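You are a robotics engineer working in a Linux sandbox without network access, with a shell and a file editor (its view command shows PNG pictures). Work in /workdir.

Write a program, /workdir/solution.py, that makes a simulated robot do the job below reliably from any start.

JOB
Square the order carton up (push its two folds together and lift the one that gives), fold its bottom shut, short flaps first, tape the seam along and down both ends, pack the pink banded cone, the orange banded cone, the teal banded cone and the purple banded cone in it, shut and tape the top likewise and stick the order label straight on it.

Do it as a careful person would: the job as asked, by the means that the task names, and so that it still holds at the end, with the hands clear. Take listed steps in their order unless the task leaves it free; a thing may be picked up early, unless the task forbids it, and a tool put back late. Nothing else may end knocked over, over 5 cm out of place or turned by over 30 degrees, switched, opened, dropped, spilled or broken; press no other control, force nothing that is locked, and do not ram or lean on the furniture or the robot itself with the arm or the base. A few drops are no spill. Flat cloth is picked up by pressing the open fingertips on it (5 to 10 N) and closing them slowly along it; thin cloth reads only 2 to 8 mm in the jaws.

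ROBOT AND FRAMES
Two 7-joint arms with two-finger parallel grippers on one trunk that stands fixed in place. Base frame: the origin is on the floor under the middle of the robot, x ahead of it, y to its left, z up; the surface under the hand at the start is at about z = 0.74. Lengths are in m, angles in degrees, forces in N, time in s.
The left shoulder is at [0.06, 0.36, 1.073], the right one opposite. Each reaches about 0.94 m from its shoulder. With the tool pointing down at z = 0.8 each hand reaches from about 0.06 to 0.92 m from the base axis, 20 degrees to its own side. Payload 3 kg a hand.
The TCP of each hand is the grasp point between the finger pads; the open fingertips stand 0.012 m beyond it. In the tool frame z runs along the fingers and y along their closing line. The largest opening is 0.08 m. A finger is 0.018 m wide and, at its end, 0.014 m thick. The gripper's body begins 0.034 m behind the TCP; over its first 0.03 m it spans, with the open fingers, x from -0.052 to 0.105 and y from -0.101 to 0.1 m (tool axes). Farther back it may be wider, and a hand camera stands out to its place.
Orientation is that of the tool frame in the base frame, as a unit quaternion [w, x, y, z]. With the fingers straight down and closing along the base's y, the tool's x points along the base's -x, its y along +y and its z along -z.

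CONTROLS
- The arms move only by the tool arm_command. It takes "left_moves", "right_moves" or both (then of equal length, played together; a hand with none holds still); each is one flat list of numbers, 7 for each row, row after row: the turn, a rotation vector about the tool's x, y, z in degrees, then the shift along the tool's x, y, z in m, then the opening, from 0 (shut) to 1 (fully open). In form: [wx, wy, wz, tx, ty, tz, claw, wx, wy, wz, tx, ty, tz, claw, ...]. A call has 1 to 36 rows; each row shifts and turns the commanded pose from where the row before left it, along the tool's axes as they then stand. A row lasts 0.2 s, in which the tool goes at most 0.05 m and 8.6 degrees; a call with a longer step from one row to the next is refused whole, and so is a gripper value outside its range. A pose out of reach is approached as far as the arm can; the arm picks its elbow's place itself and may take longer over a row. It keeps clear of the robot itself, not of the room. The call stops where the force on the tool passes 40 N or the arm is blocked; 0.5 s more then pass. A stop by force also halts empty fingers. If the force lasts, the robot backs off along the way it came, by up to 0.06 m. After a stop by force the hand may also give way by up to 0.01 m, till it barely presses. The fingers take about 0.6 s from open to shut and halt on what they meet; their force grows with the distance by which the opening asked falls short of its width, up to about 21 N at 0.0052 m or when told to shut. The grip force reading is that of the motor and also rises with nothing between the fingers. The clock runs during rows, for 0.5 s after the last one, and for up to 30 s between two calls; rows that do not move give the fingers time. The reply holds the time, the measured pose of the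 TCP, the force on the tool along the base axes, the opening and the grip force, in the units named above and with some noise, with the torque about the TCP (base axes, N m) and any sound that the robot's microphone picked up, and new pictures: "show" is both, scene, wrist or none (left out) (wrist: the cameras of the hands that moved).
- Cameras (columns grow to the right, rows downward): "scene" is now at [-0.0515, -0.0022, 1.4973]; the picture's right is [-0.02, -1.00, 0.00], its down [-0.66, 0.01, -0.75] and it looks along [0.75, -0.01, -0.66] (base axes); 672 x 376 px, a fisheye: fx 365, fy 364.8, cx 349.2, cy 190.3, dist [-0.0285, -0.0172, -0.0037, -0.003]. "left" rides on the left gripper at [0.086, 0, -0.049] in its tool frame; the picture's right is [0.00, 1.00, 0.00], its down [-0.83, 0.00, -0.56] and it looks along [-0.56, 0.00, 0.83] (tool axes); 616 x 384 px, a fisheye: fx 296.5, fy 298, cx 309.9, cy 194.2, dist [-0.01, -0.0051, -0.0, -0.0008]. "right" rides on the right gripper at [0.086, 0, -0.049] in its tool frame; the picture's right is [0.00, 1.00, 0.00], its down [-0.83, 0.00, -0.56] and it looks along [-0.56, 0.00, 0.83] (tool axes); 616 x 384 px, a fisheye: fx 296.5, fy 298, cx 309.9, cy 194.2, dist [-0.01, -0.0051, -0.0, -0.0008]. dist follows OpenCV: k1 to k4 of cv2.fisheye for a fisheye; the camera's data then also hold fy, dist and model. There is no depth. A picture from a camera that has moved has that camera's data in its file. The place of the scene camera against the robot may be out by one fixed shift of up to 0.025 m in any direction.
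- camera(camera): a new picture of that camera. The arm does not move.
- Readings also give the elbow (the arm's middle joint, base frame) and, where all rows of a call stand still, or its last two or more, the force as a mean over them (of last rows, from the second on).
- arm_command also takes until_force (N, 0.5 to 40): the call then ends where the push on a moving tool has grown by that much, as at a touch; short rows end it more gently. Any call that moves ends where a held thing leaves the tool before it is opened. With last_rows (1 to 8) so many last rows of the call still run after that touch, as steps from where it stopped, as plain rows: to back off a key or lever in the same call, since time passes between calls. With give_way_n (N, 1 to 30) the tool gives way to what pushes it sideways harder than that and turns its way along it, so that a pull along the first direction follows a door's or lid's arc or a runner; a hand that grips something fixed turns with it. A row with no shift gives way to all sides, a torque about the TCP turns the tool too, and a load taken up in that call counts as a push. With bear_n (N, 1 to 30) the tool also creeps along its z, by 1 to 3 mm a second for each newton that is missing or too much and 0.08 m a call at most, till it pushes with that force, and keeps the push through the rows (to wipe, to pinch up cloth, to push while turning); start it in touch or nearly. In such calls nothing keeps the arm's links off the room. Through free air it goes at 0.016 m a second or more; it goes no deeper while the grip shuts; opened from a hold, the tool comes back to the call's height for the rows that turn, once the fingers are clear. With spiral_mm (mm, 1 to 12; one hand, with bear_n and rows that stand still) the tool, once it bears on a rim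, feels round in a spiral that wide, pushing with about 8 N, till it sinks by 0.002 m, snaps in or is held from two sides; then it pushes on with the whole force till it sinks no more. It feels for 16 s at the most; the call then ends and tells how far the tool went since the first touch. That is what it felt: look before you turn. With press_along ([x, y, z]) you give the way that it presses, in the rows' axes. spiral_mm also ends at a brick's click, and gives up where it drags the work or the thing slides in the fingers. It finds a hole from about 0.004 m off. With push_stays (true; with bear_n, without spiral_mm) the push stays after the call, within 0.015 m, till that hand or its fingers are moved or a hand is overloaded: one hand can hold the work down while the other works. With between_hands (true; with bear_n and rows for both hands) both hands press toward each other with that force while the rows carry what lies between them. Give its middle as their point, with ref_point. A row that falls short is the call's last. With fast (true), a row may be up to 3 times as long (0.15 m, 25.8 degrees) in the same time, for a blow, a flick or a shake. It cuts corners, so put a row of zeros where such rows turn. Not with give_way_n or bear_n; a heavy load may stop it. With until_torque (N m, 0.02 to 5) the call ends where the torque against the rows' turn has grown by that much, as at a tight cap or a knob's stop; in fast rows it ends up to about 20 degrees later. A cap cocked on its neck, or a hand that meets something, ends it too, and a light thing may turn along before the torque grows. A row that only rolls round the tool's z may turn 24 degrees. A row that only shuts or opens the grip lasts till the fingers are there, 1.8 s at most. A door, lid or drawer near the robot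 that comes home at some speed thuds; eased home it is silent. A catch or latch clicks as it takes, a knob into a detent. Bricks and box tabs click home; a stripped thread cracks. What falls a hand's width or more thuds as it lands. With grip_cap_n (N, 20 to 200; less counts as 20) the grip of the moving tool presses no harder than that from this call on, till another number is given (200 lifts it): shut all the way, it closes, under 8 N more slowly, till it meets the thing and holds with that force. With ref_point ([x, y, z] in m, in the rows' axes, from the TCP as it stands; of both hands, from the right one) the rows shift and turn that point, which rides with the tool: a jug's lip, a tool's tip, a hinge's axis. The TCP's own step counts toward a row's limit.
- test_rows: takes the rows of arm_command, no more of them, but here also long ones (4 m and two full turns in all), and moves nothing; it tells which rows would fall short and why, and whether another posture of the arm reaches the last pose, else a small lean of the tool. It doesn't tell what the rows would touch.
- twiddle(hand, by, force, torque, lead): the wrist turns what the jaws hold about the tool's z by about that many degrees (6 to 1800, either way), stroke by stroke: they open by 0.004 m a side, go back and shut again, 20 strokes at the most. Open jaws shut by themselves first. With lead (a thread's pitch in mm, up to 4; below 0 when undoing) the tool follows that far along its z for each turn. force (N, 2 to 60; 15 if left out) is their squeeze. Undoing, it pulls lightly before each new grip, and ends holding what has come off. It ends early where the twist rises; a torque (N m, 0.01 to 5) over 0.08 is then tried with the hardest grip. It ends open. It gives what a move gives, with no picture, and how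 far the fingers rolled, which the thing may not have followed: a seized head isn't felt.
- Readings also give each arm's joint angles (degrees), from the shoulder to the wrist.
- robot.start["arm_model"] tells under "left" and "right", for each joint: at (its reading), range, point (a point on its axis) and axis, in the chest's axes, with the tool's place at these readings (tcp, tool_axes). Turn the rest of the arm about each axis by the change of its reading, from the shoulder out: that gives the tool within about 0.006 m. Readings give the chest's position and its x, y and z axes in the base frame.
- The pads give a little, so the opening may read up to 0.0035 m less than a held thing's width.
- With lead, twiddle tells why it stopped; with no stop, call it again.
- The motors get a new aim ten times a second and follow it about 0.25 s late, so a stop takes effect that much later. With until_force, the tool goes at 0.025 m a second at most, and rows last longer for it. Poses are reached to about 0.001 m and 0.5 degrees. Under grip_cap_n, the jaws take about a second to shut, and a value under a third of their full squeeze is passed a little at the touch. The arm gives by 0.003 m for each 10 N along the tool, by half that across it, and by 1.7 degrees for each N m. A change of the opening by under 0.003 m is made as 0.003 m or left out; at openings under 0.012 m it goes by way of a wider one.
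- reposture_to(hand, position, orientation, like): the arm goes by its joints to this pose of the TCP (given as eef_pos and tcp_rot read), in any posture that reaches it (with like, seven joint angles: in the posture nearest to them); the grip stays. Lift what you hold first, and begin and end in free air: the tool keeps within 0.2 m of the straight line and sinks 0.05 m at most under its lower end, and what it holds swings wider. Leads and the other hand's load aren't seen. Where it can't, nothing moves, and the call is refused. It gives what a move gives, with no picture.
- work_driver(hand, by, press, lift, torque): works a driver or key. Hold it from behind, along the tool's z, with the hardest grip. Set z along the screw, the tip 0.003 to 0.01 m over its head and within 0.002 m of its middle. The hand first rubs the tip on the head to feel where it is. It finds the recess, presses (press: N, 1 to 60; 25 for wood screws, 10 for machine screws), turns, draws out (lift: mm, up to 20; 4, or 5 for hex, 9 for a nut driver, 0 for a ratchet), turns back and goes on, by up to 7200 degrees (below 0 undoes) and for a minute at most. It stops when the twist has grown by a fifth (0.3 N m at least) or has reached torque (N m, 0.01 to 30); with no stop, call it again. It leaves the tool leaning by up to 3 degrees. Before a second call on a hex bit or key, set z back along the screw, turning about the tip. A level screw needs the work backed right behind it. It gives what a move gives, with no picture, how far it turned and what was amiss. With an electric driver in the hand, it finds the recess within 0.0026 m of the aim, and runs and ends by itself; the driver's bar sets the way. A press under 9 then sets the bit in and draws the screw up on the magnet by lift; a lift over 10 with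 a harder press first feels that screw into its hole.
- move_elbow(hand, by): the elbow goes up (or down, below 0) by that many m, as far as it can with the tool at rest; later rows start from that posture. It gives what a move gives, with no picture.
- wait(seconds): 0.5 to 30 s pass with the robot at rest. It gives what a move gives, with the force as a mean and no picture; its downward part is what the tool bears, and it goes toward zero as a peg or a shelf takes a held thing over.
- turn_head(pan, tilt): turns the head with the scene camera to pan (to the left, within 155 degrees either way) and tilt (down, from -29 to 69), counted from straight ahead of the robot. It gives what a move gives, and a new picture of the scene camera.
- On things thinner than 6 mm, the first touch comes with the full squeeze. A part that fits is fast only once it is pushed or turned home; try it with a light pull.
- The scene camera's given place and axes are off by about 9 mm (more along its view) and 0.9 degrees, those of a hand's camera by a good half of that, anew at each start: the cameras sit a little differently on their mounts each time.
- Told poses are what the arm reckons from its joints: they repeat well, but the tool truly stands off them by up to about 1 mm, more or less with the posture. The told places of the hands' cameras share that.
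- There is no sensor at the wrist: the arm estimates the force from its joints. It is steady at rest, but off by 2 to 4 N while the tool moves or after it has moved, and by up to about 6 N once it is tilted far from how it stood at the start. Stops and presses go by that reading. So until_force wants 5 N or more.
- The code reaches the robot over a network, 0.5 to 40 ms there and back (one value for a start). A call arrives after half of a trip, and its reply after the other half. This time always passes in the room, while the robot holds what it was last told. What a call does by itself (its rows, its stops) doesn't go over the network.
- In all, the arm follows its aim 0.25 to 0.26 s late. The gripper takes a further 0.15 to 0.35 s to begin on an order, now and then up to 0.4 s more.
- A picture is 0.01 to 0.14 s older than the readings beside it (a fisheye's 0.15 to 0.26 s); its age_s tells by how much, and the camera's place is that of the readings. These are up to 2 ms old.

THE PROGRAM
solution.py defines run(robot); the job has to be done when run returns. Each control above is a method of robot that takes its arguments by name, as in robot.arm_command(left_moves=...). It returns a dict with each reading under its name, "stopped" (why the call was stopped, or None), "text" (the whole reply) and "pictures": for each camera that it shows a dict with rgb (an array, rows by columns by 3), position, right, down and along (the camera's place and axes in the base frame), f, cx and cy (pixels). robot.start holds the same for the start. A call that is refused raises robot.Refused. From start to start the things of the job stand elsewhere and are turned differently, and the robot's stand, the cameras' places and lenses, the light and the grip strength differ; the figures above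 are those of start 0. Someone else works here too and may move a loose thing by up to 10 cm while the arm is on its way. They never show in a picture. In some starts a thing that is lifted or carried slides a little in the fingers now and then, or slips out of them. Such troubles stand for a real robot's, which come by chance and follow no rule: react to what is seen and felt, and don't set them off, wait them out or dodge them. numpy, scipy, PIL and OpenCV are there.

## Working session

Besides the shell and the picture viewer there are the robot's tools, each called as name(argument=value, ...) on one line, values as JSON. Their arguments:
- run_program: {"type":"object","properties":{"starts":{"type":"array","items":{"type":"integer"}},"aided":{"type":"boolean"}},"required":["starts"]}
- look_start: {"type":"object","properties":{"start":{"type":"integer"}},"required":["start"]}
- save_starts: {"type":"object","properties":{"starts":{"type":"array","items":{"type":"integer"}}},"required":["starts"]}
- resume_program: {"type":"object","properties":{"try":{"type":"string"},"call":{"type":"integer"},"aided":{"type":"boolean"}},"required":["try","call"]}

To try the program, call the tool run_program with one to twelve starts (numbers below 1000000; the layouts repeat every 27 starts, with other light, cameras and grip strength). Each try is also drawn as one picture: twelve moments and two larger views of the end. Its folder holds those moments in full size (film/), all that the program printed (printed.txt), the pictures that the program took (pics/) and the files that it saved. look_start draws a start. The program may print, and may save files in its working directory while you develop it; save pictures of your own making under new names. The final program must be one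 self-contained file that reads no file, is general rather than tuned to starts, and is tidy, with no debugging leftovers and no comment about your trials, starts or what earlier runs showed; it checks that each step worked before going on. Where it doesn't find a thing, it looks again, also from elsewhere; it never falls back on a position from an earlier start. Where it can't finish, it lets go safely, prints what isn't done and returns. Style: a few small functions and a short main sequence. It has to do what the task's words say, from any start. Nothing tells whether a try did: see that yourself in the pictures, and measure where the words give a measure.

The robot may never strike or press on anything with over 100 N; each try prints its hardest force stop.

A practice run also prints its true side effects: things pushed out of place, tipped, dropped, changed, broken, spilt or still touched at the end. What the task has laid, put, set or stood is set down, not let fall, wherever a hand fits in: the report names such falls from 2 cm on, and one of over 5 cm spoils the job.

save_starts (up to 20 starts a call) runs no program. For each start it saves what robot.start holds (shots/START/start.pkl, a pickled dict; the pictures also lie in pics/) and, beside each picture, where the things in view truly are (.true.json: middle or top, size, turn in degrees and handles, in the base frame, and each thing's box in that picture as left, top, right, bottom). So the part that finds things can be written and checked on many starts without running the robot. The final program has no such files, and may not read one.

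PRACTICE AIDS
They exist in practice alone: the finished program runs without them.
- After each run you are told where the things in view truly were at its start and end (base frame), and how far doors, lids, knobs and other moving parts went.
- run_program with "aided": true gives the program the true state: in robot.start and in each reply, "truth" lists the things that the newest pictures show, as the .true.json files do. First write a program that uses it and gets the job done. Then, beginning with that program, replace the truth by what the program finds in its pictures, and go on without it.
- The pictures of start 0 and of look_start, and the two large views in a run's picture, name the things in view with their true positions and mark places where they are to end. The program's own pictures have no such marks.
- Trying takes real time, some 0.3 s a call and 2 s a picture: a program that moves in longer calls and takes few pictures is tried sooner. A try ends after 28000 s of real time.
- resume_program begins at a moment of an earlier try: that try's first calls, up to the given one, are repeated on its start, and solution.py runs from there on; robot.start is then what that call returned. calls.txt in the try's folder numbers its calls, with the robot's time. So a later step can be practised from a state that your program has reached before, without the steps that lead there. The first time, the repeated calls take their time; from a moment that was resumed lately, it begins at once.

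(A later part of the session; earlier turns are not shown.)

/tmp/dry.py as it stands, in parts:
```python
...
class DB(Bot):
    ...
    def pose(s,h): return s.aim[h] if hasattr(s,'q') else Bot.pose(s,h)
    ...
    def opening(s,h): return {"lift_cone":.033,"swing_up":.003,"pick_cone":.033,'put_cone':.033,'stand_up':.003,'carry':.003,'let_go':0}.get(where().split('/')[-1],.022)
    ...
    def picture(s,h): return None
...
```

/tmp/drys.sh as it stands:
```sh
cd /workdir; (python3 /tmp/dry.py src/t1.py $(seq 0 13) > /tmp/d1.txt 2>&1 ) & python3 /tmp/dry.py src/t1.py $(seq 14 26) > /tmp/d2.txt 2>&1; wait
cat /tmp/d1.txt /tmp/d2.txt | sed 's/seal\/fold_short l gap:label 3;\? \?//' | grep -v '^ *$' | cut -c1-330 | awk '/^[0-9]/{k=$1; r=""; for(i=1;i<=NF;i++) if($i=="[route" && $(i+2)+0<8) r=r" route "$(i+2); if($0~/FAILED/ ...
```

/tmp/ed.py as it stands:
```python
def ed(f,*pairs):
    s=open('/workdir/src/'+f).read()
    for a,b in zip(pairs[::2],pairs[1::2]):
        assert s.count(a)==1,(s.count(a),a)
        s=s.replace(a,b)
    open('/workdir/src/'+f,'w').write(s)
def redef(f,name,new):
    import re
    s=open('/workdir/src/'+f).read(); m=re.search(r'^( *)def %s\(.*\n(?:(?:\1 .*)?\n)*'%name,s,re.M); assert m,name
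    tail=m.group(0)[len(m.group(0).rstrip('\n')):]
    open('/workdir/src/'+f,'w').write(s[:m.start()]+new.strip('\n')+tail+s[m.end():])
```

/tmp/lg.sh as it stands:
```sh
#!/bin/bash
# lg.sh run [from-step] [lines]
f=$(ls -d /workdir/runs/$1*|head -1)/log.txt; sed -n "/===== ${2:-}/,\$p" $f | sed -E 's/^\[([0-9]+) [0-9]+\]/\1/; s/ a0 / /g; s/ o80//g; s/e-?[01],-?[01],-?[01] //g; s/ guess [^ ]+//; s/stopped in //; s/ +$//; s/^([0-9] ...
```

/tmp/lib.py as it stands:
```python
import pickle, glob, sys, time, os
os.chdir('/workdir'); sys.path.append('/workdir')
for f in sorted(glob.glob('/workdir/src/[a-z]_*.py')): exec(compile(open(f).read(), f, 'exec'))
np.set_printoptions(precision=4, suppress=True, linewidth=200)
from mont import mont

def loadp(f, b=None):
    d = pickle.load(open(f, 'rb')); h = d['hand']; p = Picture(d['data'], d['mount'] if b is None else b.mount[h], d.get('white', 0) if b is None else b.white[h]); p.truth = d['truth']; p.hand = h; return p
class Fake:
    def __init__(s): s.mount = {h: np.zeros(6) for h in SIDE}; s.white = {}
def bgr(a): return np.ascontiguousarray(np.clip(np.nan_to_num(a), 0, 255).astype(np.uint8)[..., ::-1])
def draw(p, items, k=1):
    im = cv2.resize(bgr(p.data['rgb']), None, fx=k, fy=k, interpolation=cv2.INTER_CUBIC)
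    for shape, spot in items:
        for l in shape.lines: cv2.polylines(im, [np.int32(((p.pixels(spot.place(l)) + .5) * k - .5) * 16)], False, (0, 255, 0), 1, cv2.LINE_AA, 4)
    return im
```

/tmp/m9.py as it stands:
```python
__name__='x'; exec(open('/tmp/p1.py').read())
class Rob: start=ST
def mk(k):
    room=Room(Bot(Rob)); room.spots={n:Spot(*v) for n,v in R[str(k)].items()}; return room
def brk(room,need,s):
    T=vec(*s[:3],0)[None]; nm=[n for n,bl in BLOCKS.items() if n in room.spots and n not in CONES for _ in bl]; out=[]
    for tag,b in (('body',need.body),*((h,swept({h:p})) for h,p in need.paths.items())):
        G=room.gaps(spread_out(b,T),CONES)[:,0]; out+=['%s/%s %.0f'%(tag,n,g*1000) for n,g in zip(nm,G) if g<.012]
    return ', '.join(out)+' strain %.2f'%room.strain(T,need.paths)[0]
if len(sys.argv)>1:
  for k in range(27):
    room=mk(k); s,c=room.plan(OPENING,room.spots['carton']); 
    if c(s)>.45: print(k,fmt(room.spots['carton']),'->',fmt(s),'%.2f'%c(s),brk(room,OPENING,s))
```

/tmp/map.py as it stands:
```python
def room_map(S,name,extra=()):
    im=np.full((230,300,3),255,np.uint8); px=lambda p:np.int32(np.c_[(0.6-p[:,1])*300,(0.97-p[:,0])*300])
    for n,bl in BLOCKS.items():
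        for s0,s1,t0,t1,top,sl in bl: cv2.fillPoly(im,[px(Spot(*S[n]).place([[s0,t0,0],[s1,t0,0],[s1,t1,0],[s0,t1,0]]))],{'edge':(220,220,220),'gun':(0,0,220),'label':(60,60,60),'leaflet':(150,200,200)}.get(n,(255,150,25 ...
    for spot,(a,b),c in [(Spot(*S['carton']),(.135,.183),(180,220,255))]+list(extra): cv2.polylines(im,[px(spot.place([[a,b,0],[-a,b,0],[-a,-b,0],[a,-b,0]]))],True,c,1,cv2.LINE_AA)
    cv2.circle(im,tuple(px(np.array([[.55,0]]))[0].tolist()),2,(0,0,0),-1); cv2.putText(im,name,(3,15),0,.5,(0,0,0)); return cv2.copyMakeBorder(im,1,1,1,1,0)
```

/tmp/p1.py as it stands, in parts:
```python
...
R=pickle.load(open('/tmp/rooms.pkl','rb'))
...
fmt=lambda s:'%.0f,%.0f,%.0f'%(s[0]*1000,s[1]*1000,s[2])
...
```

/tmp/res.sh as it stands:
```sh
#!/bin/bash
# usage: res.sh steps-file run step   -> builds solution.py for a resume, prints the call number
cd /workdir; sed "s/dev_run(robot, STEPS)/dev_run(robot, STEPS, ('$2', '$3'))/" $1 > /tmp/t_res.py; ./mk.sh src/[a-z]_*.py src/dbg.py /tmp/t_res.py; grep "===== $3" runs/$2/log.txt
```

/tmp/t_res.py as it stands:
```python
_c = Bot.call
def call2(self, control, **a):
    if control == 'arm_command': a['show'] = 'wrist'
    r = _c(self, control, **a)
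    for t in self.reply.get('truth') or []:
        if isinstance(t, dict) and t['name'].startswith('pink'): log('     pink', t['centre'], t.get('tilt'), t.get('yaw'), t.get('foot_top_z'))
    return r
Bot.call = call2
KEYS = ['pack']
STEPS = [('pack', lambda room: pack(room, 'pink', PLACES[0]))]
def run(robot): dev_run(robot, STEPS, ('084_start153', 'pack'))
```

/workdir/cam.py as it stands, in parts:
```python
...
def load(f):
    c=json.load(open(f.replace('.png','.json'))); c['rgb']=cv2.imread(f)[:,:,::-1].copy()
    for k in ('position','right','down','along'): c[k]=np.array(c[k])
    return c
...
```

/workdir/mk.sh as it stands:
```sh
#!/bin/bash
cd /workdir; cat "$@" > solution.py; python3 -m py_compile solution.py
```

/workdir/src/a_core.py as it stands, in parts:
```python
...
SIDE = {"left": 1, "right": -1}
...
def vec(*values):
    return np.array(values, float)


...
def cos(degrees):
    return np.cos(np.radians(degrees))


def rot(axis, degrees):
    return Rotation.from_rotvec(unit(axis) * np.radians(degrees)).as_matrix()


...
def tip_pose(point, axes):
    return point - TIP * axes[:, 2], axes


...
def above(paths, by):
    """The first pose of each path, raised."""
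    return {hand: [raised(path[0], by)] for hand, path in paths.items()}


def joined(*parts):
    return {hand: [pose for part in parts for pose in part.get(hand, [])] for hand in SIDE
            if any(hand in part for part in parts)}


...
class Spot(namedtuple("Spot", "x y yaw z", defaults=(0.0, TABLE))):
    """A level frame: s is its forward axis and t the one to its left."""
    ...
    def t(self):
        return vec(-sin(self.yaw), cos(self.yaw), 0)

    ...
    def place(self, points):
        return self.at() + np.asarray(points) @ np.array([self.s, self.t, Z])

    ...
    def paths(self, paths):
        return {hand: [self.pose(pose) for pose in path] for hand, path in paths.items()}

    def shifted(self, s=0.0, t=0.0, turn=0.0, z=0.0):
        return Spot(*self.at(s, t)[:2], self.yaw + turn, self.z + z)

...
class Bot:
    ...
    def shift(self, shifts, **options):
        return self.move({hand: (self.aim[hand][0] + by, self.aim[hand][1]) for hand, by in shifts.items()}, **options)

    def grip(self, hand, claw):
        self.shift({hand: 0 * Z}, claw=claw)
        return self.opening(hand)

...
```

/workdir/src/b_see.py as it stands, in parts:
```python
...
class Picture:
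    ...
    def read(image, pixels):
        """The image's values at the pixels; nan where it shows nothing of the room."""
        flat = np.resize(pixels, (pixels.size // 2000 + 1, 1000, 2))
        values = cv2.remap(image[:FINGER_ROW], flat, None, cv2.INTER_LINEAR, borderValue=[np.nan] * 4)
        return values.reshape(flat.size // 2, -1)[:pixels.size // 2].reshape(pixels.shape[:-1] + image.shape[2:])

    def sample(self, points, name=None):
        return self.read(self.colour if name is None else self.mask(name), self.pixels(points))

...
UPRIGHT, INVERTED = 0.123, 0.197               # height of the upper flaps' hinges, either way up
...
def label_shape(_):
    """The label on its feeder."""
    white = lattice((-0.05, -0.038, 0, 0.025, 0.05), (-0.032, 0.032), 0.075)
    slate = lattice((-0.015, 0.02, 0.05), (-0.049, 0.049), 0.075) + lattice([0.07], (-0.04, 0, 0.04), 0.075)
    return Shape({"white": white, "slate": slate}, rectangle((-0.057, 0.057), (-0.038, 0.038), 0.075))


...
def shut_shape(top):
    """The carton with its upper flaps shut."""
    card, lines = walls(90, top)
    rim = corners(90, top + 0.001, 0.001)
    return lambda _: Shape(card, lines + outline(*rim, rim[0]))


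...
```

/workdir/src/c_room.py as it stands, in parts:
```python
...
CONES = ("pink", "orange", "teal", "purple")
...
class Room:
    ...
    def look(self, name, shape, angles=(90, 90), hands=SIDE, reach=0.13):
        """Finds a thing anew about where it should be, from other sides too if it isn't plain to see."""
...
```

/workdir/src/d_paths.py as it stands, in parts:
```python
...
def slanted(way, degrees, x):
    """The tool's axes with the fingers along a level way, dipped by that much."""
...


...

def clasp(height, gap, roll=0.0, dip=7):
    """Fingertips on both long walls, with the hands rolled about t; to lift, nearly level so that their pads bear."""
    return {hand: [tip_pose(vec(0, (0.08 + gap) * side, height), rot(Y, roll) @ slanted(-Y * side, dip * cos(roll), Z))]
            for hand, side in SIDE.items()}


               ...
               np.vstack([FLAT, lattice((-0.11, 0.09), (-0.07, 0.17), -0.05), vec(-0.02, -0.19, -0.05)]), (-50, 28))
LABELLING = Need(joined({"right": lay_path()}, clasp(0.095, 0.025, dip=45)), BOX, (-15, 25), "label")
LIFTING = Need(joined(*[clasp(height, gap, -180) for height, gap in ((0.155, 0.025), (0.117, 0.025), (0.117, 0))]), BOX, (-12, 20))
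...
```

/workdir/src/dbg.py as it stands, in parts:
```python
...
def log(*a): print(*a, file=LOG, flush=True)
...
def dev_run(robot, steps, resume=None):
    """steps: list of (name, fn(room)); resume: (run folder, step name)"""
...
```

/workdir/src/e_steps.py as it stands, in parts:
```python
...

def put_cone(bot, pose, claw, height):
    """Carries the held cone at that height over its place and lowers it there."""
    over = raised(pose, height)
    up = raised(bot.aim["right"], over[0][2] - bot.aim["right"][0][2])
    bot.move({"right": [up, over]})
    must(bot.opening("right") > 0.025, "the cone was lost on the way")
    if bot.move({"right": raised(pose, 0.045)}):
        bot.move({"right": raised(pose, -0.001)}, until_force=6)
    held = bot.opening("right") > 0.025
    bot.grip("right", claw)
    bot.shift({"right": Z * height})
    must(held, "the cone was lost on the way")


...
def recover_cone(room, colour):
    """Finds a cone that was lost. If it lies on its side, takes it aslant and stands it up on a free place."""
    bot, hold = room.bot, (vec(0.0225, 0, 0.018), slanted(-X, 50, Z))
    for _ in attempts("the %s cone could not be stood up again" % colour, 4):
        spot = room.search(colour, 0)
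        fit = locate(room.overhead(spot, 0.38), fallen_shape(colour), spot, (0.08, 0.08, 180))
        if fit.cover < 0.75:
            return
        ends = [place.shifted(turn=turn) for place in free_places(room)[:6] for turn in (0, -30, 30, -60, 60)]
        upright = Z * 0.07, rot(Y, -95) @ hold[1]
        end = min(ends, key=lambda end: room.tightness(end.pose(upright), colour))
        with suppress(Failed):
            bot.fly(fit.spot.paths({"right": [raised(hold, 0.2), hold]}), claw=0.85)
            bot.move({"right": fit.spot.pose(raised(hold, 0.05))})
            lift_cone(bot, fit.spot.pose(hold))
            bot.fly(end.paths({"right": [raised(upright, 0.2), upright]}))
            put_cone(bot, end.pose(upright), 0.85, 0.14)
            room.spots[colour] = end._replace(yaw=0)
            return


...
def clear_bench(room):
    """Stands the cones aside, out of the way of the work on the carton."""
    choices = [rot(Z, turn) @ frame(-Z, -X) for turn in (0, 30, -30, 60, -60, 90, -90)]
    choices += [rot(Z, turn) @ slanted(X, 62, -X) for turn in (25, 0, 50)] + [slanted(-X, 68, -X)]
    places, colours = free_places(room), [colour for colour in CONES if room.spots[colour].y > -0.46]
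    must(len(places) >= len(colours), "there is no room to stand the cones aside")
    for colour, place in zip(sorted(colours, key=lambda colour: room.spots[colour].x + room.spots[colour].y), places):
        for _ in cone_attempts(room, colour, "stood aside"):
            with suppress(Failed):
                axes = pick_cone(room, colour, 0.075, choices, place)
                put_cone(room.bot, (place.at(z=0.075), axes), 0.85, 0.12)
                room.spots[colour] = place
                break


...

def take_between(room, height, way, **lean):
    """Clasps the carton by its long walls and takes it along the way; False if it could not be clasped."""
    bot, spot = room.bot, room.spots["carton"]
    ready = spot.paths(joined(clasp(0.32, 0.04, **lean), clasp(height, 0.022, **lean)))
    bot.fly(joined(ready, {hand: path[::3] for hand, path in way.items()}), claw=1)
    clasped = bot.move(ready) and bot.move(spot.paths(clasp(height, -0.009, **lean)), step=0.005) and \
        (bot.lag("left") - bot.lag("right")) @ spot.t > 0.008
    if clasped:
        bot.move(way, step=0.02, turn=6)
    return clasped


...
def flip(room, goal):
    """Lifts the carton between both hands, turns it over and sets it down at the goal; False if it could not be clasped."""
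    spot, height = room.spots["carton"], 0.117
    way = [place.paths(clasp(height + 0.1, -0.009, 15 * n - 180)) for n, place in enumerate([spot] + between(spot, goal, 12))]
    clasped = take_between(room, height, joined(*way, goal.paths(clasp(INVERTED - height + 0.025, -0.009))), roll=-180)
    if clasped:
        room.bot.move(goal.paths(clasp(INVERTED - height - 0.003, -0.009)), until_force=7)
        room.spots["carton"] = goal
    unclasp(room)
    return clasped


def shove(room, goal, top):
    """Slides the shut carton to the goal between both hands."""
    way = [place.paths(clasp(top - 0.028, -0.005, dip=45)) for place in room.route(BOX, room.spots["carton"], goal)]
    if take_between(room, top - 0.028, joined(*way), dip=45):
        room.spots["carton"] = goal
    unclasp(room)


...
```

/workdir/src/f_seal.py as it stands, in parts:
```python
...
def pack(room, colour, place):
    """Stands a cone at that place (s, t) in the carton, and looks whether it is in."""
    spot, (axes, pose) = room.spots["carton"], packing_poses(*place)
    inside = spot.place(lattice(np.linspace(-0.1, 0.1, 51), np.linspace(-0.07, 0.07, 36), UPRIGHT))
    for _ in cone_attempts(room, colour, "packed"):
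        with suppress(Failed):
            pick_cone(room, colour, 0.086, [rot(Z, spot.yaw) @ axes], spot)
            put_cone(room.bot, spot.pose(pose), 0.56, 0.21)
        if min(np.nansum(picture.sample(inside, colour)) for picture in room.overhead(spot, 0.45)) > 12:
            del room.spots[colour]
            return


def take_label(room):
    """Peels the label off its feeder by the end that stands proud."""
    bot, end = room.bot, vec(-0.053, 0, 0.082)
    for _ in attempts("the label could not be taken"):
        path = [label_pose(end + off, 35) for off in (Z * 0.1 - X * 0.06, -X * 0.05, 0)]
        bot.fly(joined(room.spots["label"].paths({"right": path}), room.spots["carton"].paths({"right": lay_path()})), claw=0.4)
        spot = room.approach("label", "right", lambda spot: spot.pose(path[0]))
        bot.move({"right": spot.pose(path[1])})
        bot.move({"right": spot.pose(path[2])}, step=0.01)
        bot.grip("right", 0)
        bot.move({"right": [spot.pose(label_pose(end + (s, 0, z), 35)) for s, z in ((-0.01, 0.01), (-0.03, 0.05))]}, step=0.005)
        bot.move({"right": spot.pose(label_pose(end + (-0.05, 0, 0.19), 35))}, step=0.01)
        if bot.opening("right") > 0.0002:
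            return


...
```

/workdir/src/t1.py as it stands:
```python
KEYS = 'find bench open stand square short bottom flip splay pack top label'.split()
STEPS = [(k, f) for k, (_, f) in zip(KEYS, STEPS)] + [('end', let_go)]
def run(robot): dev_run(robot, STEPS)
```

```bash
cd /workdir; python3 - <<'E'
exec(open('/tmp/ed.py').read())
ed('d_paths.py','''def clasp(height, gap, roll=0.0, dip=7):
    """Fingertips on both long walls, with the hands rolled about t; to lift, nearly level so that their pads bear."""
    return {hand: [tip_pose(vec(0, (0.08 + gap) * side, height), rot(Y, roll) @ slanted(-Y * side, dip * cos(roll), Z))]''',
'''def clasp(height, gap, roll=0.0):
    """Fingertips on both long walls, nearly level so that their pads bear, with the hands rolled about t."""
    return {hand: [tip_pose(vec(0, (0.08 + gap) * side, height), rot(Y, roll) @ slanted(-Y * side, 7 * cos(roll), Z))]''',
'clasp(0.095, 0.025, dip=45)','clasp(UPRIGHT - 0.015, 0.025)')
ed('e_steps.py','def take_between(room, height, way, **lean):','def take_between(room, height, way, roll=0):',
'joined(clasp(0.32, 0.04, **lean), clasp(height, 0.022, **lean))','joined(clasp(0.32, 0.04, roll), clasp(height, 0.022, roll))',
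'clasp(height, -0.009, **lean)','clasp(height, -0.009, roll)',
'clasp(top - 0.028, -0.005, dip=45)','clasp(top - 0.015, -0.007)',
'take_between(room, top - 0.028, joined(*way), dip=45)','take_between(room, top - 0.015, joined(*way))',
'def put_cone(bot, pose, claw, height):\n    """Carries the held cone at that height over its place and lowers it there."""',
'def put_cone(bot, pose, height):\n    """Carries the held cone at that height over its place, lowers it there and lets it settle between the open jaws."""',
'    bot.grip("right", claw)\n    bot.shift({"right": Z * height})','    bot.grip("right", 0.6)\n    bot.grip("right", 0.8)\n    bot.shift({"right": Z * height})',
'put_cone(bot, end.pose(upright), 0.85, 0.14)','put_cone(bot, end.pose(upright), 0.14)',
'axes), 0.85, 0.12)','axes), 0.12)')
ed('f_seal.py','spot.pose(pose), 0.56, 0.21)','spot.pose(pose), 0.21)',
'''        if bot.opening("right") > 0.0002:
            return''','''        bare = bot.picture("right").sample(spot.place(label_shape(0).patches["white"]), "slate")
        if np.nanmean(bare) > 0.4 or bot.opening("right") > 0.0002:
            return''')
E
python3 - <<'E'
exec(open('/tmp/lib.py').read())
for n in (79,80):
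    p=loadp(glob.glob('runs/084_start175/p%03d_*'%n)[0]); t=p.truth['label feeder']; print(t['centre'],t['yaw'])
    import pickle
    f=pickle.load(open('runs/084_start175/f079.pkl','rb')); spot=Spot(*f['fit'][0])
    print(n,p.sample(spot.place(label_shape(0).patches["white"]), "slate"))
E
bash /tmp/drys.sh 2>&1 | tail -40
```

```text
[0.645, -0.065, 0.777] -99.0
79 [0. 0. 0. 0. 0. 0. 0. 0. 0. 0.]
[0.644, -0.065, 0.777] -99.0
80 [1. 0. 1. 0. 1. 0. 1. 1. 1. 1.]
 Traceback (most recent call last):
   File "/tmp/dry.py", line 58, in <module>
     for n,fn in STEPS[1:]: fn(room)
                            ~~^^^^^^
   File "/workdir/src/f_seal.py", line 246, in stick_label
     take_label(room)
     ~~~~~~~~~~^^^^^^
   File "/workdir/src/f_seal.py", line 237, in take_label
     bare = bot.picture("right").sample(spot.place(label_shape(0).patches["white"]), "slate")
            ^^^^^^^^^^^^^^^^^^^^^^^^^^^
 AttributeError: 'NoneType' object has no attribute 'sample'
 Traceback (most recent call last):
   File "/tmp/dry.py", line 58, in <module>
     for n,fn in STEPS[1:]: fn(room)
                            ~~^^^^^^
   File "/workdir/src/f_seal.py", line 246, in stick_label
     take_label(room)
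     ~~~~~~~~~~^^^^^^
   File "/workdir/src/f_seal.py", line 237, in take_label
     bare = bot.picture("right").sample(spot.place(label_shape(0).patches["white"]), "slate")
            ^^^^^^^^^^^^^^^^^^^^^^^^^^^
 AttributeError: 'NoneType' object has no attribute 'sample'
```

```bash
cd /workdir; cat /tmp/dry.py; cat /tmp/drys.sh
```

```text
# dry run: kinematics and clearances only
__name__='x'; exec(open('/tmp/p1.py').read()); exec(open('/tmp/map.py').read())
def where():
    f=sys._getframe(2); n=[]
    while f and f.f_code.co_name!='<module>': n.append(f.f_code.co_name); f=f.f_back
    return '/'.join([x for x in n[::-1] if x not in('<lambda>','shift','grip','s_open')][-2:])
class Rob:
    Refused=KeyError
    start=ST
class DB(Bot):
    def __init__(s):
        Bot.__init__(s,Rob); s.q={h:vec(*ST[h+'_joint angles']) for h in SIDE}; s.W={}
    def note(s,k,v):
        s.W[k]=max(s.W.get(k,-1e9),v)
    def call(s,c,**a):
        if c=='reposture_to': s.q[a['hand']]=vec(*a['like'])
        return True
    def pose(s,h): return s.aim[h] if hasattr(s,'q') else Bot.pose(s,h)
    def move(s,paths,step=.045,turn=8,claw=None,**o):
        paths={h:p if isinstance(p,list) else [p] for h,p in paths.items()}; w=where(); s.prev=getattr(s,'last',''); s.last=s.prev if 'clear' in w[-5:] else w; w+='<'+s.prev if 'clear' in w[-5:] else ''
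        for h,rows in s.rows(paths,.04,12).items():
            for _,pose in rows:
                s.q[h],e=s.arms[h].inverse(pose,s.q[h])
                if e>.008 and os.environ.get('V'): print('   ',w,h,np.round(pose[0],3),np.round(pose[1][:,2],2),'e%.0f'%(e*1000),np.round(s.q[h]))
                if e>.008: s.note(w+' '+h[0]+' reach',e*1000)
                wo=['edge']+(list(CONES) if 'cone' in w else [])+(['gun'] if 'gun' in w else [])+(['label'] if 'take_label' in w else []); G=s.room.gaps(pose[0]+HAND@pose[1].T,wo); g=G.min(); nm=[n for n,bl in BLOCKS.items() if n in s.room.spots and n not in wo for _ in bl][G.argmin()]
                if g<.006: s.note(w+' '+h[0]+' gap:'+nm,-g*1000)
            s.aim[h]=rows[-1][1]
        return True
    def press(s,*a,**k): return True
    heard=property(lambda s:'rip snap',lambda s,v:0)
    def opening(s,h): return {"lift_cone":.033,"swing_up":.003,"pick_cone":.033,'put_cone':.033,'stand_up':.003,'carry':.003,'let_go':0}.get(where().split('/')[-1],.022)
    def lag(s,h): return Y*SIDE[h]*.008
    def picture(s,h): return None
def dlook(s,name,shape,angles=(90,90),**k):
    s.n=getattr(s,'n',0)+(angles==(20,120)); s.pictures=[]; w=sys._getframe(2).f_code.co_name; w2=sys._getframe(1).f_code.co_name; s.k=getattr(s,'k',0)+(w=='fold_short'); top=sys._getframe(1).f_locals.get('top')
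    if angles==(2,60): s.spots[name]=s.spots[name].shifted(0,.03)
    s.angle={(2,60):29,(20,120):21 if s.n==1 else 89}.get(angles,{'splay':-53,'fold_short':(0 if top==INVERTED else -25) if s.k in(1,4) else 90,'seal':0 if top==INVERTED else -53}.get(w,90)); return Fit(s.spots[name],90 if 'reach' in k else s.angle,1,1)
Room.overhead=lambda s,spot,h:[type("P",(),dict(sample=lambda *a:np.ones(99)))()]
def dappr(s,name,hand,hover,shape=None): s.bot.move({hand:hover(s.spots[name])}); return s.spots[name]
Room.look,Room.approach=dlook,dappr
_plan=Room.plan
def dplan(s,*a):
    r=_plan(s,*a); s.out.append('%s(%.1f)'%(fmt(r[0]),r[1](r[0]))); return r
Room.plan=dplan
_route=Room.route
def droute(s,body,a,b):
    w=_route(s,body,a,b); G=s.gaps(spread_out(body,np.array(w))); s.out.append('[route %.0f %.0f]'%(G[0].min()*1000,G[1:].min()*1000)); return w
Room.route=droute
tape_on_top=lambda room,top:sys._getframe(1).f_code.co_name=='seal'
taped=lambda *a:True
gun_slip=lambda b:dict(slide=0,droop=14)
free_places=lambda room:[Spot(x,y) for y in (-.48,-.59) for x in (.58,.69)]
exec(open(sys.argv[1]).read())
for k in (sys.argv[2:] or range(27)):
    bot=DB(); room=Room(bot); bot.room=room; room.out=[]; room.first=None; room.spots={n:Spot(*v) for n,v in R[str(k)].items()}
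    try:
        for n,fn in STEPS[1:]: fn(room)
    except Failed as e: room.out.append('FAILED %s'%e)
    print(k,*dict.fromkeys(room.out),'\n     ','; '.join('%s %.0f'%(k,v*(-1 if 'gap' in k else 1)) for k,v in bot.W.items()),flush=True)
cd /workdir; (python3 /tmp/dry.py src/t1.py $(seq 0 13) > /tmp/d1.txt 2>&1 ) & python3 /tmp/dry.py src/t1.py $(seq 14 26) > /tmp/d2.txt 2>&1; wait
cat /tmp/d1.txt /tmp/d2.txt | sed 's/seal\/fold_short l gap:label 3;\? \?//' | grep -v '^ *$' | cut -c1-330 | awk '/^[0-9]/{k=$1; r=""; for(i=1;i<=NF;i++) if($i=="[route" && $(i+2)+0<8) r=r" route "$(i+2); if($0~/FAILED/) print; if(r!="") print k, r; next}{print k, $0}'
```

```bash
cd /workdir; sed -i 's/def picture(s,h): return None/def picture(s,h): return type("P",(),dict(sample=lambda *a:np.ones(9)))()/' /tmp/dry.py; bash /tmp/drys.sh 2>&1 | tail -40
```

```text
3  route 5]
7       fly/clear<<genexpr>/tape_down_end l reach 596; fly/clear<splay l reach 8
10       seal/fold_long r gap:label -5; shove/take_between r gap:label -13
11       take_label/fly r reach 105; take_label/dappr r reach 100; stick_label/take_label r reach 101; stick_label r reach 13
14       fly/clear<stand_up/swing_up r reach 25
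15       turn_over/flip l gap:gun -0
18       splay r reach 18; seal/fold_short r reach 21; 
19       fly/clear<stand_up/swing_up r reach 9
20       seal/fold_long r gap:label 4; shove/take_between r gap:label 2
```

```bash
cd /workdir; python3 /tmp/dry.py src/t1.py 10 20 11 15 18; python3 - <<'E'
__name__='x'; exec(open('/tmp/p1.py').read())
for k in (10,20,11,15,18): print(k,{n:fmt(v) for n,v in R[str(k)].items() if n not in CONES})
E
cat /tmp/m11.py | head -30
```

```text
10 469,97,-43(1.3) [route 23 10] 469,97,-43(0.9) 535,56,17(0.6) 506,112,-27(0.2) [route 108 35] 503,116,-26(0.1) 534,57,18(0.7) [route 75 23] 534,57,18(0.5) 449,135,0(0.4) [route 41 32] 449,135,-0(0.1) 485,31,17(0.8) 427,125,4(0.8) [route 18 17] 485,31,17(0.5) 451,131,1(0.4) [route 41 23] 451,132,1(0.2) 
      seal/fold_long r gap:label -5; shove/take_between r gap:label -13
20 523,83,-37(0.7) [route 38 21] 523,83,-37(0.3) 566,54,12(0.1) 566,55,-25(0.0) [route 125 42] 563,48,14(0.2) [route 85 45] 563,48,14(0.1) 531,44,6(0.2) [route 66 36] 540,23,13(0.2) 490,99,10(0.4) 536,22,14(0.3) [route 25 27] 536,22,14(0.1) 503,116,3(0.3) [route 42 35] 503,117,3(0.1) 
      seal/fold_long r gap:label 4; shove/take_between r gap:label 2
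11 526,-126,-22(0.5) [route 40 12] 526,-126,-22(0.1) 551,30,12(0.1) 554,17,-22(0.1) [route 135 45] 555,14,-23(0.1) 534,7,14(0.2) [route 56 89] 534,7,14(0.1) 534,7,11(0.1) 529,9,13(0.1) 501,-25,12(0.3) 509,-17,11(0.1) 511,-26,9(0.1) 
      take_label/fly r reach 105; take_label/dappr r reach 100; stick_label/take_label r reach 101; stick_label r reach 13
15 519,12,-42(0.7) [route 22 16] 518,12,-42(0.4) 565,52,12(0.1) 565,53,-25(0.0) [route 111 43] 557,40,14(0.2) [route 82 69] 557,39,14(0.1) 513,58,1(0.2) [route 55 74] 513,58,1(0.1) 497,-31,4(0.4) 480,35,-1(0.9) 497,-31,4(0.3) [route 26 28] 497,-31,4(0.2) 497,78,-4(0.3) [route 35 36] 497,78,-4(0.1) 
      turn_over/flip l gap:gun -0
18 454,102,-44(1.2) [route 40 12] 454,102,-44(0.9) 412,-83,5(0.6) 488,100,-18(0.5) [route 143 40] 495,113,-22(0.1) 411,-82,5(0.6) [route 29 19] 411,-82,5(0.2) 404,-84,5(0.1) 406,-76,4(1.3) 402,-76,4(0.1) 407,108,-0(0.5) [route 39 27] 407,108,-0(0.2) 
      splay r reach 18; seal/fold_short r reach 21; seal/fold_short l gap:label 3
10 {'edge': '345,0,0', 'leaflet': '771,215,4', 'gun': '722,395,7', 'label': '565,-107,4', 'carton': '523,135,11'}
20 {'edge': '395,0,0', 'leaflet': '867,53,-11', 'gun': '758,391,3', 'label': '658,-116,14', 'carton': '526,143,14'}
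11 {'edge': '401,0,0', 'leaflet': '891,-96,4', 'gun': '754,230,-1', 'label': '713,-316,19', 'carton': '580,21,30'}
15 {'edge': '396,0,0', 'leaflet': '875,155,1', 'gun': '742,304,4', 'label': '612,-196,-23', 'carton': '574,64,2'}
18 {'edge': '295,0,0', 'leaflet': '740,239,-3', 'gun': '617,424,1', 'label': '599,-57,5', 'carton': '453,193,-3'}
exec(open('/tmp/m9.py').read().split('if len(sys.argv)')[0])
def brk2(room,need,s):
    T=vec(*s[:3],0)[None]; nm=[n+x for n,bl in BLOCKS.items() if n in room.spots and n not in CONES for x in ['']*len(bl)+['LANE']*(n==need.takes)]; out=[]
    for tag,b in (('body',need.body),*((h,swept({h:p})) for h,p in need.paths.items())):
        G=room.gaps(spread_out(b,T),CONES,need.takes)[:,0]; out+=['%s/%s %.0f'%(tag,n,g*1000) for n,g in zip(nm,G) if g<.015]
    return ', '.join(out)+' strain '+' '.join('%s%.2f'%(h[0],room.strain(T,{h:p})[0]) for h,p in need.paths.items())
if __name__!='lib':
 for k in (10,18,12,13,23,26,15,7,2):
    room=mk(k); print(k,*[n+' '+fmt(room.spots[n]) for n in ('edge','leaflet','gun','label')])
    for nm,need in (('bottom',sealing(INVERTED)),('top',sealing(UPRIGHT))):
        s,c=room.plan(need,BENCH); print('   ',nm,fmt(s),'%.2f'%c(s),brk2(room,need,s))
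```

```bash
cd /workdir; cat > /tmp/t5.py <<'E'
DIP=[7]
def clasp(height, gap, roll=0.0):
    return {hand: [tip_pose(vec(0, (0.08 + gap) * side, height), rot(Y, roll) @ slanted(-Y * side, DIP[0] * cos(roll), Z))] for hand, side in SIDE.items()}
def test(room):
    for k,d in enumerate((30,22,15,7)):
        DIP[0]=d; spot=room.look("carton", shut_shape(INVERTED), (-15, 25)).spot; log('DIP',d)
        shove(room, spot.shifted(-0.03 if k%2==0 else 0.03, 0.0), INVERTED)
    room.look("carton", shut_shape(INVERTED), (-15, 25))
STEPS = [('flip', test)]
def run(robot): dev_run(robot, STEPS)
E
/tmp/res.sh /tmp/t5.py 084_start150 flip
```

```text
===== flip after call 316
```

resume_program(try="084_start150", call=316, aided=true)

```text
start 150: the program ran to its end; ended at 655 s after 72 calls; force stops 0; side effects: none; picture: runs/086_start150/film.png
truly, at the start (base frame, m): pink banded cone middle [0.478, -0.234, 0.787], turned -130.0 degrees; order carton inside top [0.516, 0.137, 0.818], turned -88.0 degrees; orange banded cone middle [0.562, -0.394, 0.787], turned -152.0 degrees; teal banded cone middle [0.733, -0.346, 0.787], turned 143.0 degrees; purple banded cone middle [0.771, -0.168, 0.787], turned 122.0 degrees; order label middle [0.612, -0.196, 0.815], turned -113.0 degrees; order carton left wall middle [0.569, 0.169, 0.748], turned to 2.0 degrees (shut 90.0, open 0.0); order carton left bottom flap middle [0.474, 0.166, 0.748], turned to 0.0 degrees (shut 90.0, open 0.0); order carton front bottom flap middle [0.472, 0.135, 0.742], turned to 0.0 degrees (shut 90.0, open 0.0); order carton back wall middle [0.576, -0.011, 0.751], turned to 178.0 degrees (shut 90.0, open 0.0); order carton back bottom flap middle [0.477,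 -0.014, 0.751], turned to 0.0 degrees (shut 90.0, open 0.0); order carton left top flap middle [0.664, 0.173, 0.748], turned to 0.0 degrees (shut 90.0, open 0.0); order carton front top flap middle [0.669, 0.143, 0.742], turned to 0.0 degrees (shut 90.0, open 0.0); order carton right wall middle [0.577, -0.041, 0.744], turned to 2.0 degrees (shut 90.0, open 0.0); order carton right bottom flap middle [0.482, -0.044, 0.744], turned to -0.0 degrees (shut 90.0, open 0.0); order carton back top flap middle [0.675, -0.007, 0.751], turned to 0.0 degrees (shut 90.0, open 0.0)
truly, at the end (base frame, m): order carton middle [0.541, 0.113, 0.876], turned -169.0 degrees; pink banded cone middle [0.604, -0.5, 0.787], turned -130.0 degrees; order carton inside top [0.556, 0.038, 0.931], turned -169.0 degrees; orange banded cone middle [0.495, -0.48, 0.787], turned -152.0 degrees; teal banded cone middle [0.535, -0.58, 0.787], turned 143.0 degrees; purple banded cone middle [0.714, -0.47, 0.787], turned 122.0 degrees; order label middle [0.612, -0.196, 0.815], turned -113.0 degrees; order carton front bottom flap middle [0.548, 0.076, 0.937], turned to 90.2 degrees (shut 90.0, open 0.0); order carton back bottom flap middle [0.57, 0.001, 0.937], turned to 90.2 degrees (shut 90.0, open 0.0); order carton right bottom flap middle [0.491, 0.027, 0.933], turned to 89.9 degrees (shut 90.0, open 0.0); order carton left bottom flap middle [0.627, 0.05, 0.933], turned to 89.9 degrees (shut 90.0, open 0.0); order carton back wall middle [0.577, -0.036, 0.876], turned to 87.6 degrees (shut 90.0, open 0.0); order carton right wall middle [0.454, 0.017, 0.876], turned to 92.4 degrees (shut 90.0, open 0.0); order carton front top flap middle [0.541, 0.113, 0.778], turned to 0.6 degrees (shut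 90.0, open 0.0); label feeder middle [0.636, -0.207, 0.777], turned -113.0 degrees; order carton back top flap middle [0.577, -0.036, 0.778], turned to 0.5 degrees (shut 90.0, open 0.0)
truly, parts that move: order carton left wall turns from 90 (shut) to 0 (open) degrees: 2 at the start, 2 to 135 on the way, 92.4 at the end; order carton left bottom flap turns from 90 (shut) to 0 (open) degrees: 0 at the start, 0 to 97.9 on the way, 89.9 at the end; order carton front bottom flap turns from 90 (shut) to 0 (open) degrees: 0 at the start, -1.4 to 90.3 on the way, 90.2 at the end; order carton back wall turns from 90 (shut) to 0 (open) degrees: 178 at the start, 45 to 178 on the way, 87.6 at the end; order carton back bottom flap turns from 90 (shut) to 0 (open) degrees: 0 at the start, -12.6 to 90.4 on the way, 90.2 at the end; order carton left top flap turns from 90 (shut) to 0 (open) degrees: 0 at the start, -1.4 to 0 on the way, -1.2 at the end; order carton front top flap turns from 90 (shut) to 0 (open) degrees: 0 at the start, 0 to 4.2 on the way, 0.6 at the end; order carton right wall turns from 90 (shut) to 0 (open) degrees: 2 at the start, 2 to 135 on the way, 92.4 at the end
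```

```bash
cd /workdir; /tmp/lg.sh 086 flip 40 | cut -c1-150
```

```text
===== flip after call 316
  fit test/look [42, 43] card 556,38,11.0 a1 c1.00 s0.44 true 560,39,11.5 bbf=90 bw=88 fbf=90 ftf=2 lbf=90 lw=92 rbf=90 rw=92
DIP 30
329 take_between | l 534,149,929 F0,0,1 | r 577,-72,928 F0,4,-2
330 take_between | l 541,130,928 e1,11,0 F-4,20,0 | r 576,-54,928 e5,-13,1 F4,-17,-2
331 take_between | l 511,124,928 e1,9,0 F-3,19,0 | r 547,-60,929 e5,-11,1 F4,-15,-2
332 shove/unclasp | l 505,144,928 F0,-1,0 | r 549,-79,928 F0,4,-1
  fit test/look [44, 45] card 557,38,11.6 a24 c1.00 s0.45 true 559,39,11.0 bbf=90 bw=88 fbf=90 lbf=90 lw=92 rbf=90 rw=92
DIP 22
345 take_between | l 534,148,926 F0,-1,0 | r 579,-73,926 F-2,5,-2
346 take_between | l 540,128,926 e0,10,0 F-4,20,0 | r 578,-54,927 e5,-11,1 F4,-15,-3
347 take_between | l 570,134,926 e0,8,-1 F-3,15,-1 | r 606,-48,926 e3,-10,0 F3,-11,-2
348 shove/unclasp | l 563,155,927 F0,-1,-2 | r 609,-68,927 F0,5,-2
  fit test/look [46, 47] card 560,39,11.5 a-10 c1.00 s0.44 true 558,39,11.5 bbf=90 bw=88 fbf=90 lbf=90 lw=92 rbf=90 rw=92
DIP 15
361 take_between | l 537,150,925 F1,-1,0 | r 582,-72,926 F-1,6,-2
362 take_between | l 544,130,925 e0,9,0 F-4,16,1 | r 580,-52,926 e4,-10,1 F1,-12,0
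363 take_between | l 515,124,925 e1,8,0 F-1,16,1 | r 552,-58,926 e4,-8,0 F4,-10,1
364 shove/unclasp | l 508,145,925 F1,-1,0 | r 553,-79,925 F-1,6,-2
  fit test/look [48, 49] card 526,32,11.3 a17 c1.00 s0.46 true 530,32,11.5 bbf=90 bw=88 fbf=90 lbf=90 lw=92 rbf=90 rw=92
DIP 7
377 take_between | l 503,143,923 F1,0,-1 | r 549,-80,924 F-2,5,-3
378 take_between | l 510,122,924 e0,8,0 F-3,18,2 | r 546,-58,923 e4,-9,0 F0,-12,0
379 take_between | l 539,128,924 e0,6,0 F-3,12,2 | r 575,-52,923 e3,-7,0 F1,-8,-1
380 shove/unclasp | l 533,151,924 F0,0,-1 | r 578,-75,924 F-1,6,-2
  fit test/look [50, 51] card 557,38,11.2 a-12 c1.00 s0.45 true 559,39,11.5 bbf=90 bw=88 fbf=90 lbf=90 lw=92 rbf=90 rw=92
```

```bash
cd /workdir; python3 - <<'E'
exec(open('/tmp/ed.py').read())
ed('d_paths.py','def clasp(height, gap, roll=0.0):','def clasp(height, gap, roll=0.0, dip=7):','7 * cos(roll), Z))]\n            for hand, side in SIDE.items()}\n',
'''dip * cos(roll), Z))]
            for hand, side in SIDE.items()}


def high_clasp(top, gap):
    """Just under the shut carton's top and toward its near end, to keep the hands off the things beside it."""
    return Spot(-0.04, 0, 0, 0).paths(clasp(top - 0.013, gap, dip=13))
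''','clasp(UPRIGHT - 0.015, 0.025)','high_clasp(UPRIGHT, 0.025)')
ed('e_steps.py','''def take_between(room, height, way, roll=0):
    """Clasps the carton by its long walls and takes it along the way; False if it could not be clasped."""''',
'''def take_between(room, hold, way):
    """Clasps the carton by hold(gap) and takes it along the way; False if it could not be clasped."""''',
'joined(clasp(0.32, 0.04, roll), clasp(height, 0.022, roll))','joined(above(hold(0.04), 0.2), hold(0.022))',
'clasp(height, -0.009, roll)','hold(-0.009)',
'clasp(top - 0.015, -0.007)','high_clasp(top, -0.008)',
'take_between(room, top - 0.015, joined(*way))','take_between(room, lambda gap: high_clasp(top, gap), joined(*way))',
'''    clasped = take_between(room, height, joined(*way, goal.paths(clasp(INVERTED - height + 0.025, -0.009))), roll=-180)''',
'''    way.append(goal.paths(clasp(INVERTED - height + 0.025, -0.009)))
    clasped = take_between(room, lambda gap: clasp(height, gap, -180), joined(*way))''')
E
bash /tmp/drys.sh 2>&1 | tail -40;  ./mk.sh src/[a-z]_*.py src/dbg.py src/t1.py
```

```text
3  route 5]
7       fly/clear<<genexpr>/tape_down_end l reach 596; fly/clear<splay l reach 8
10       seal/fold_long r gap:label -5; shove/take_between r gap:label -4
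11       take_label/fly r reach 105; take_label/dappr r reach 100; stick_label/take_label r reach 101; stick_label r reach 13
14       fly/clear<stand_up/swing_up r reach 25
15       turn_over/flip l gap:gun -0
18       splay r reach 18; seal/fold_short r reach 21; 
19       fly/clear<stand_up/swing_up r reach 9
20       seal/fold_long r gap:label 4
```

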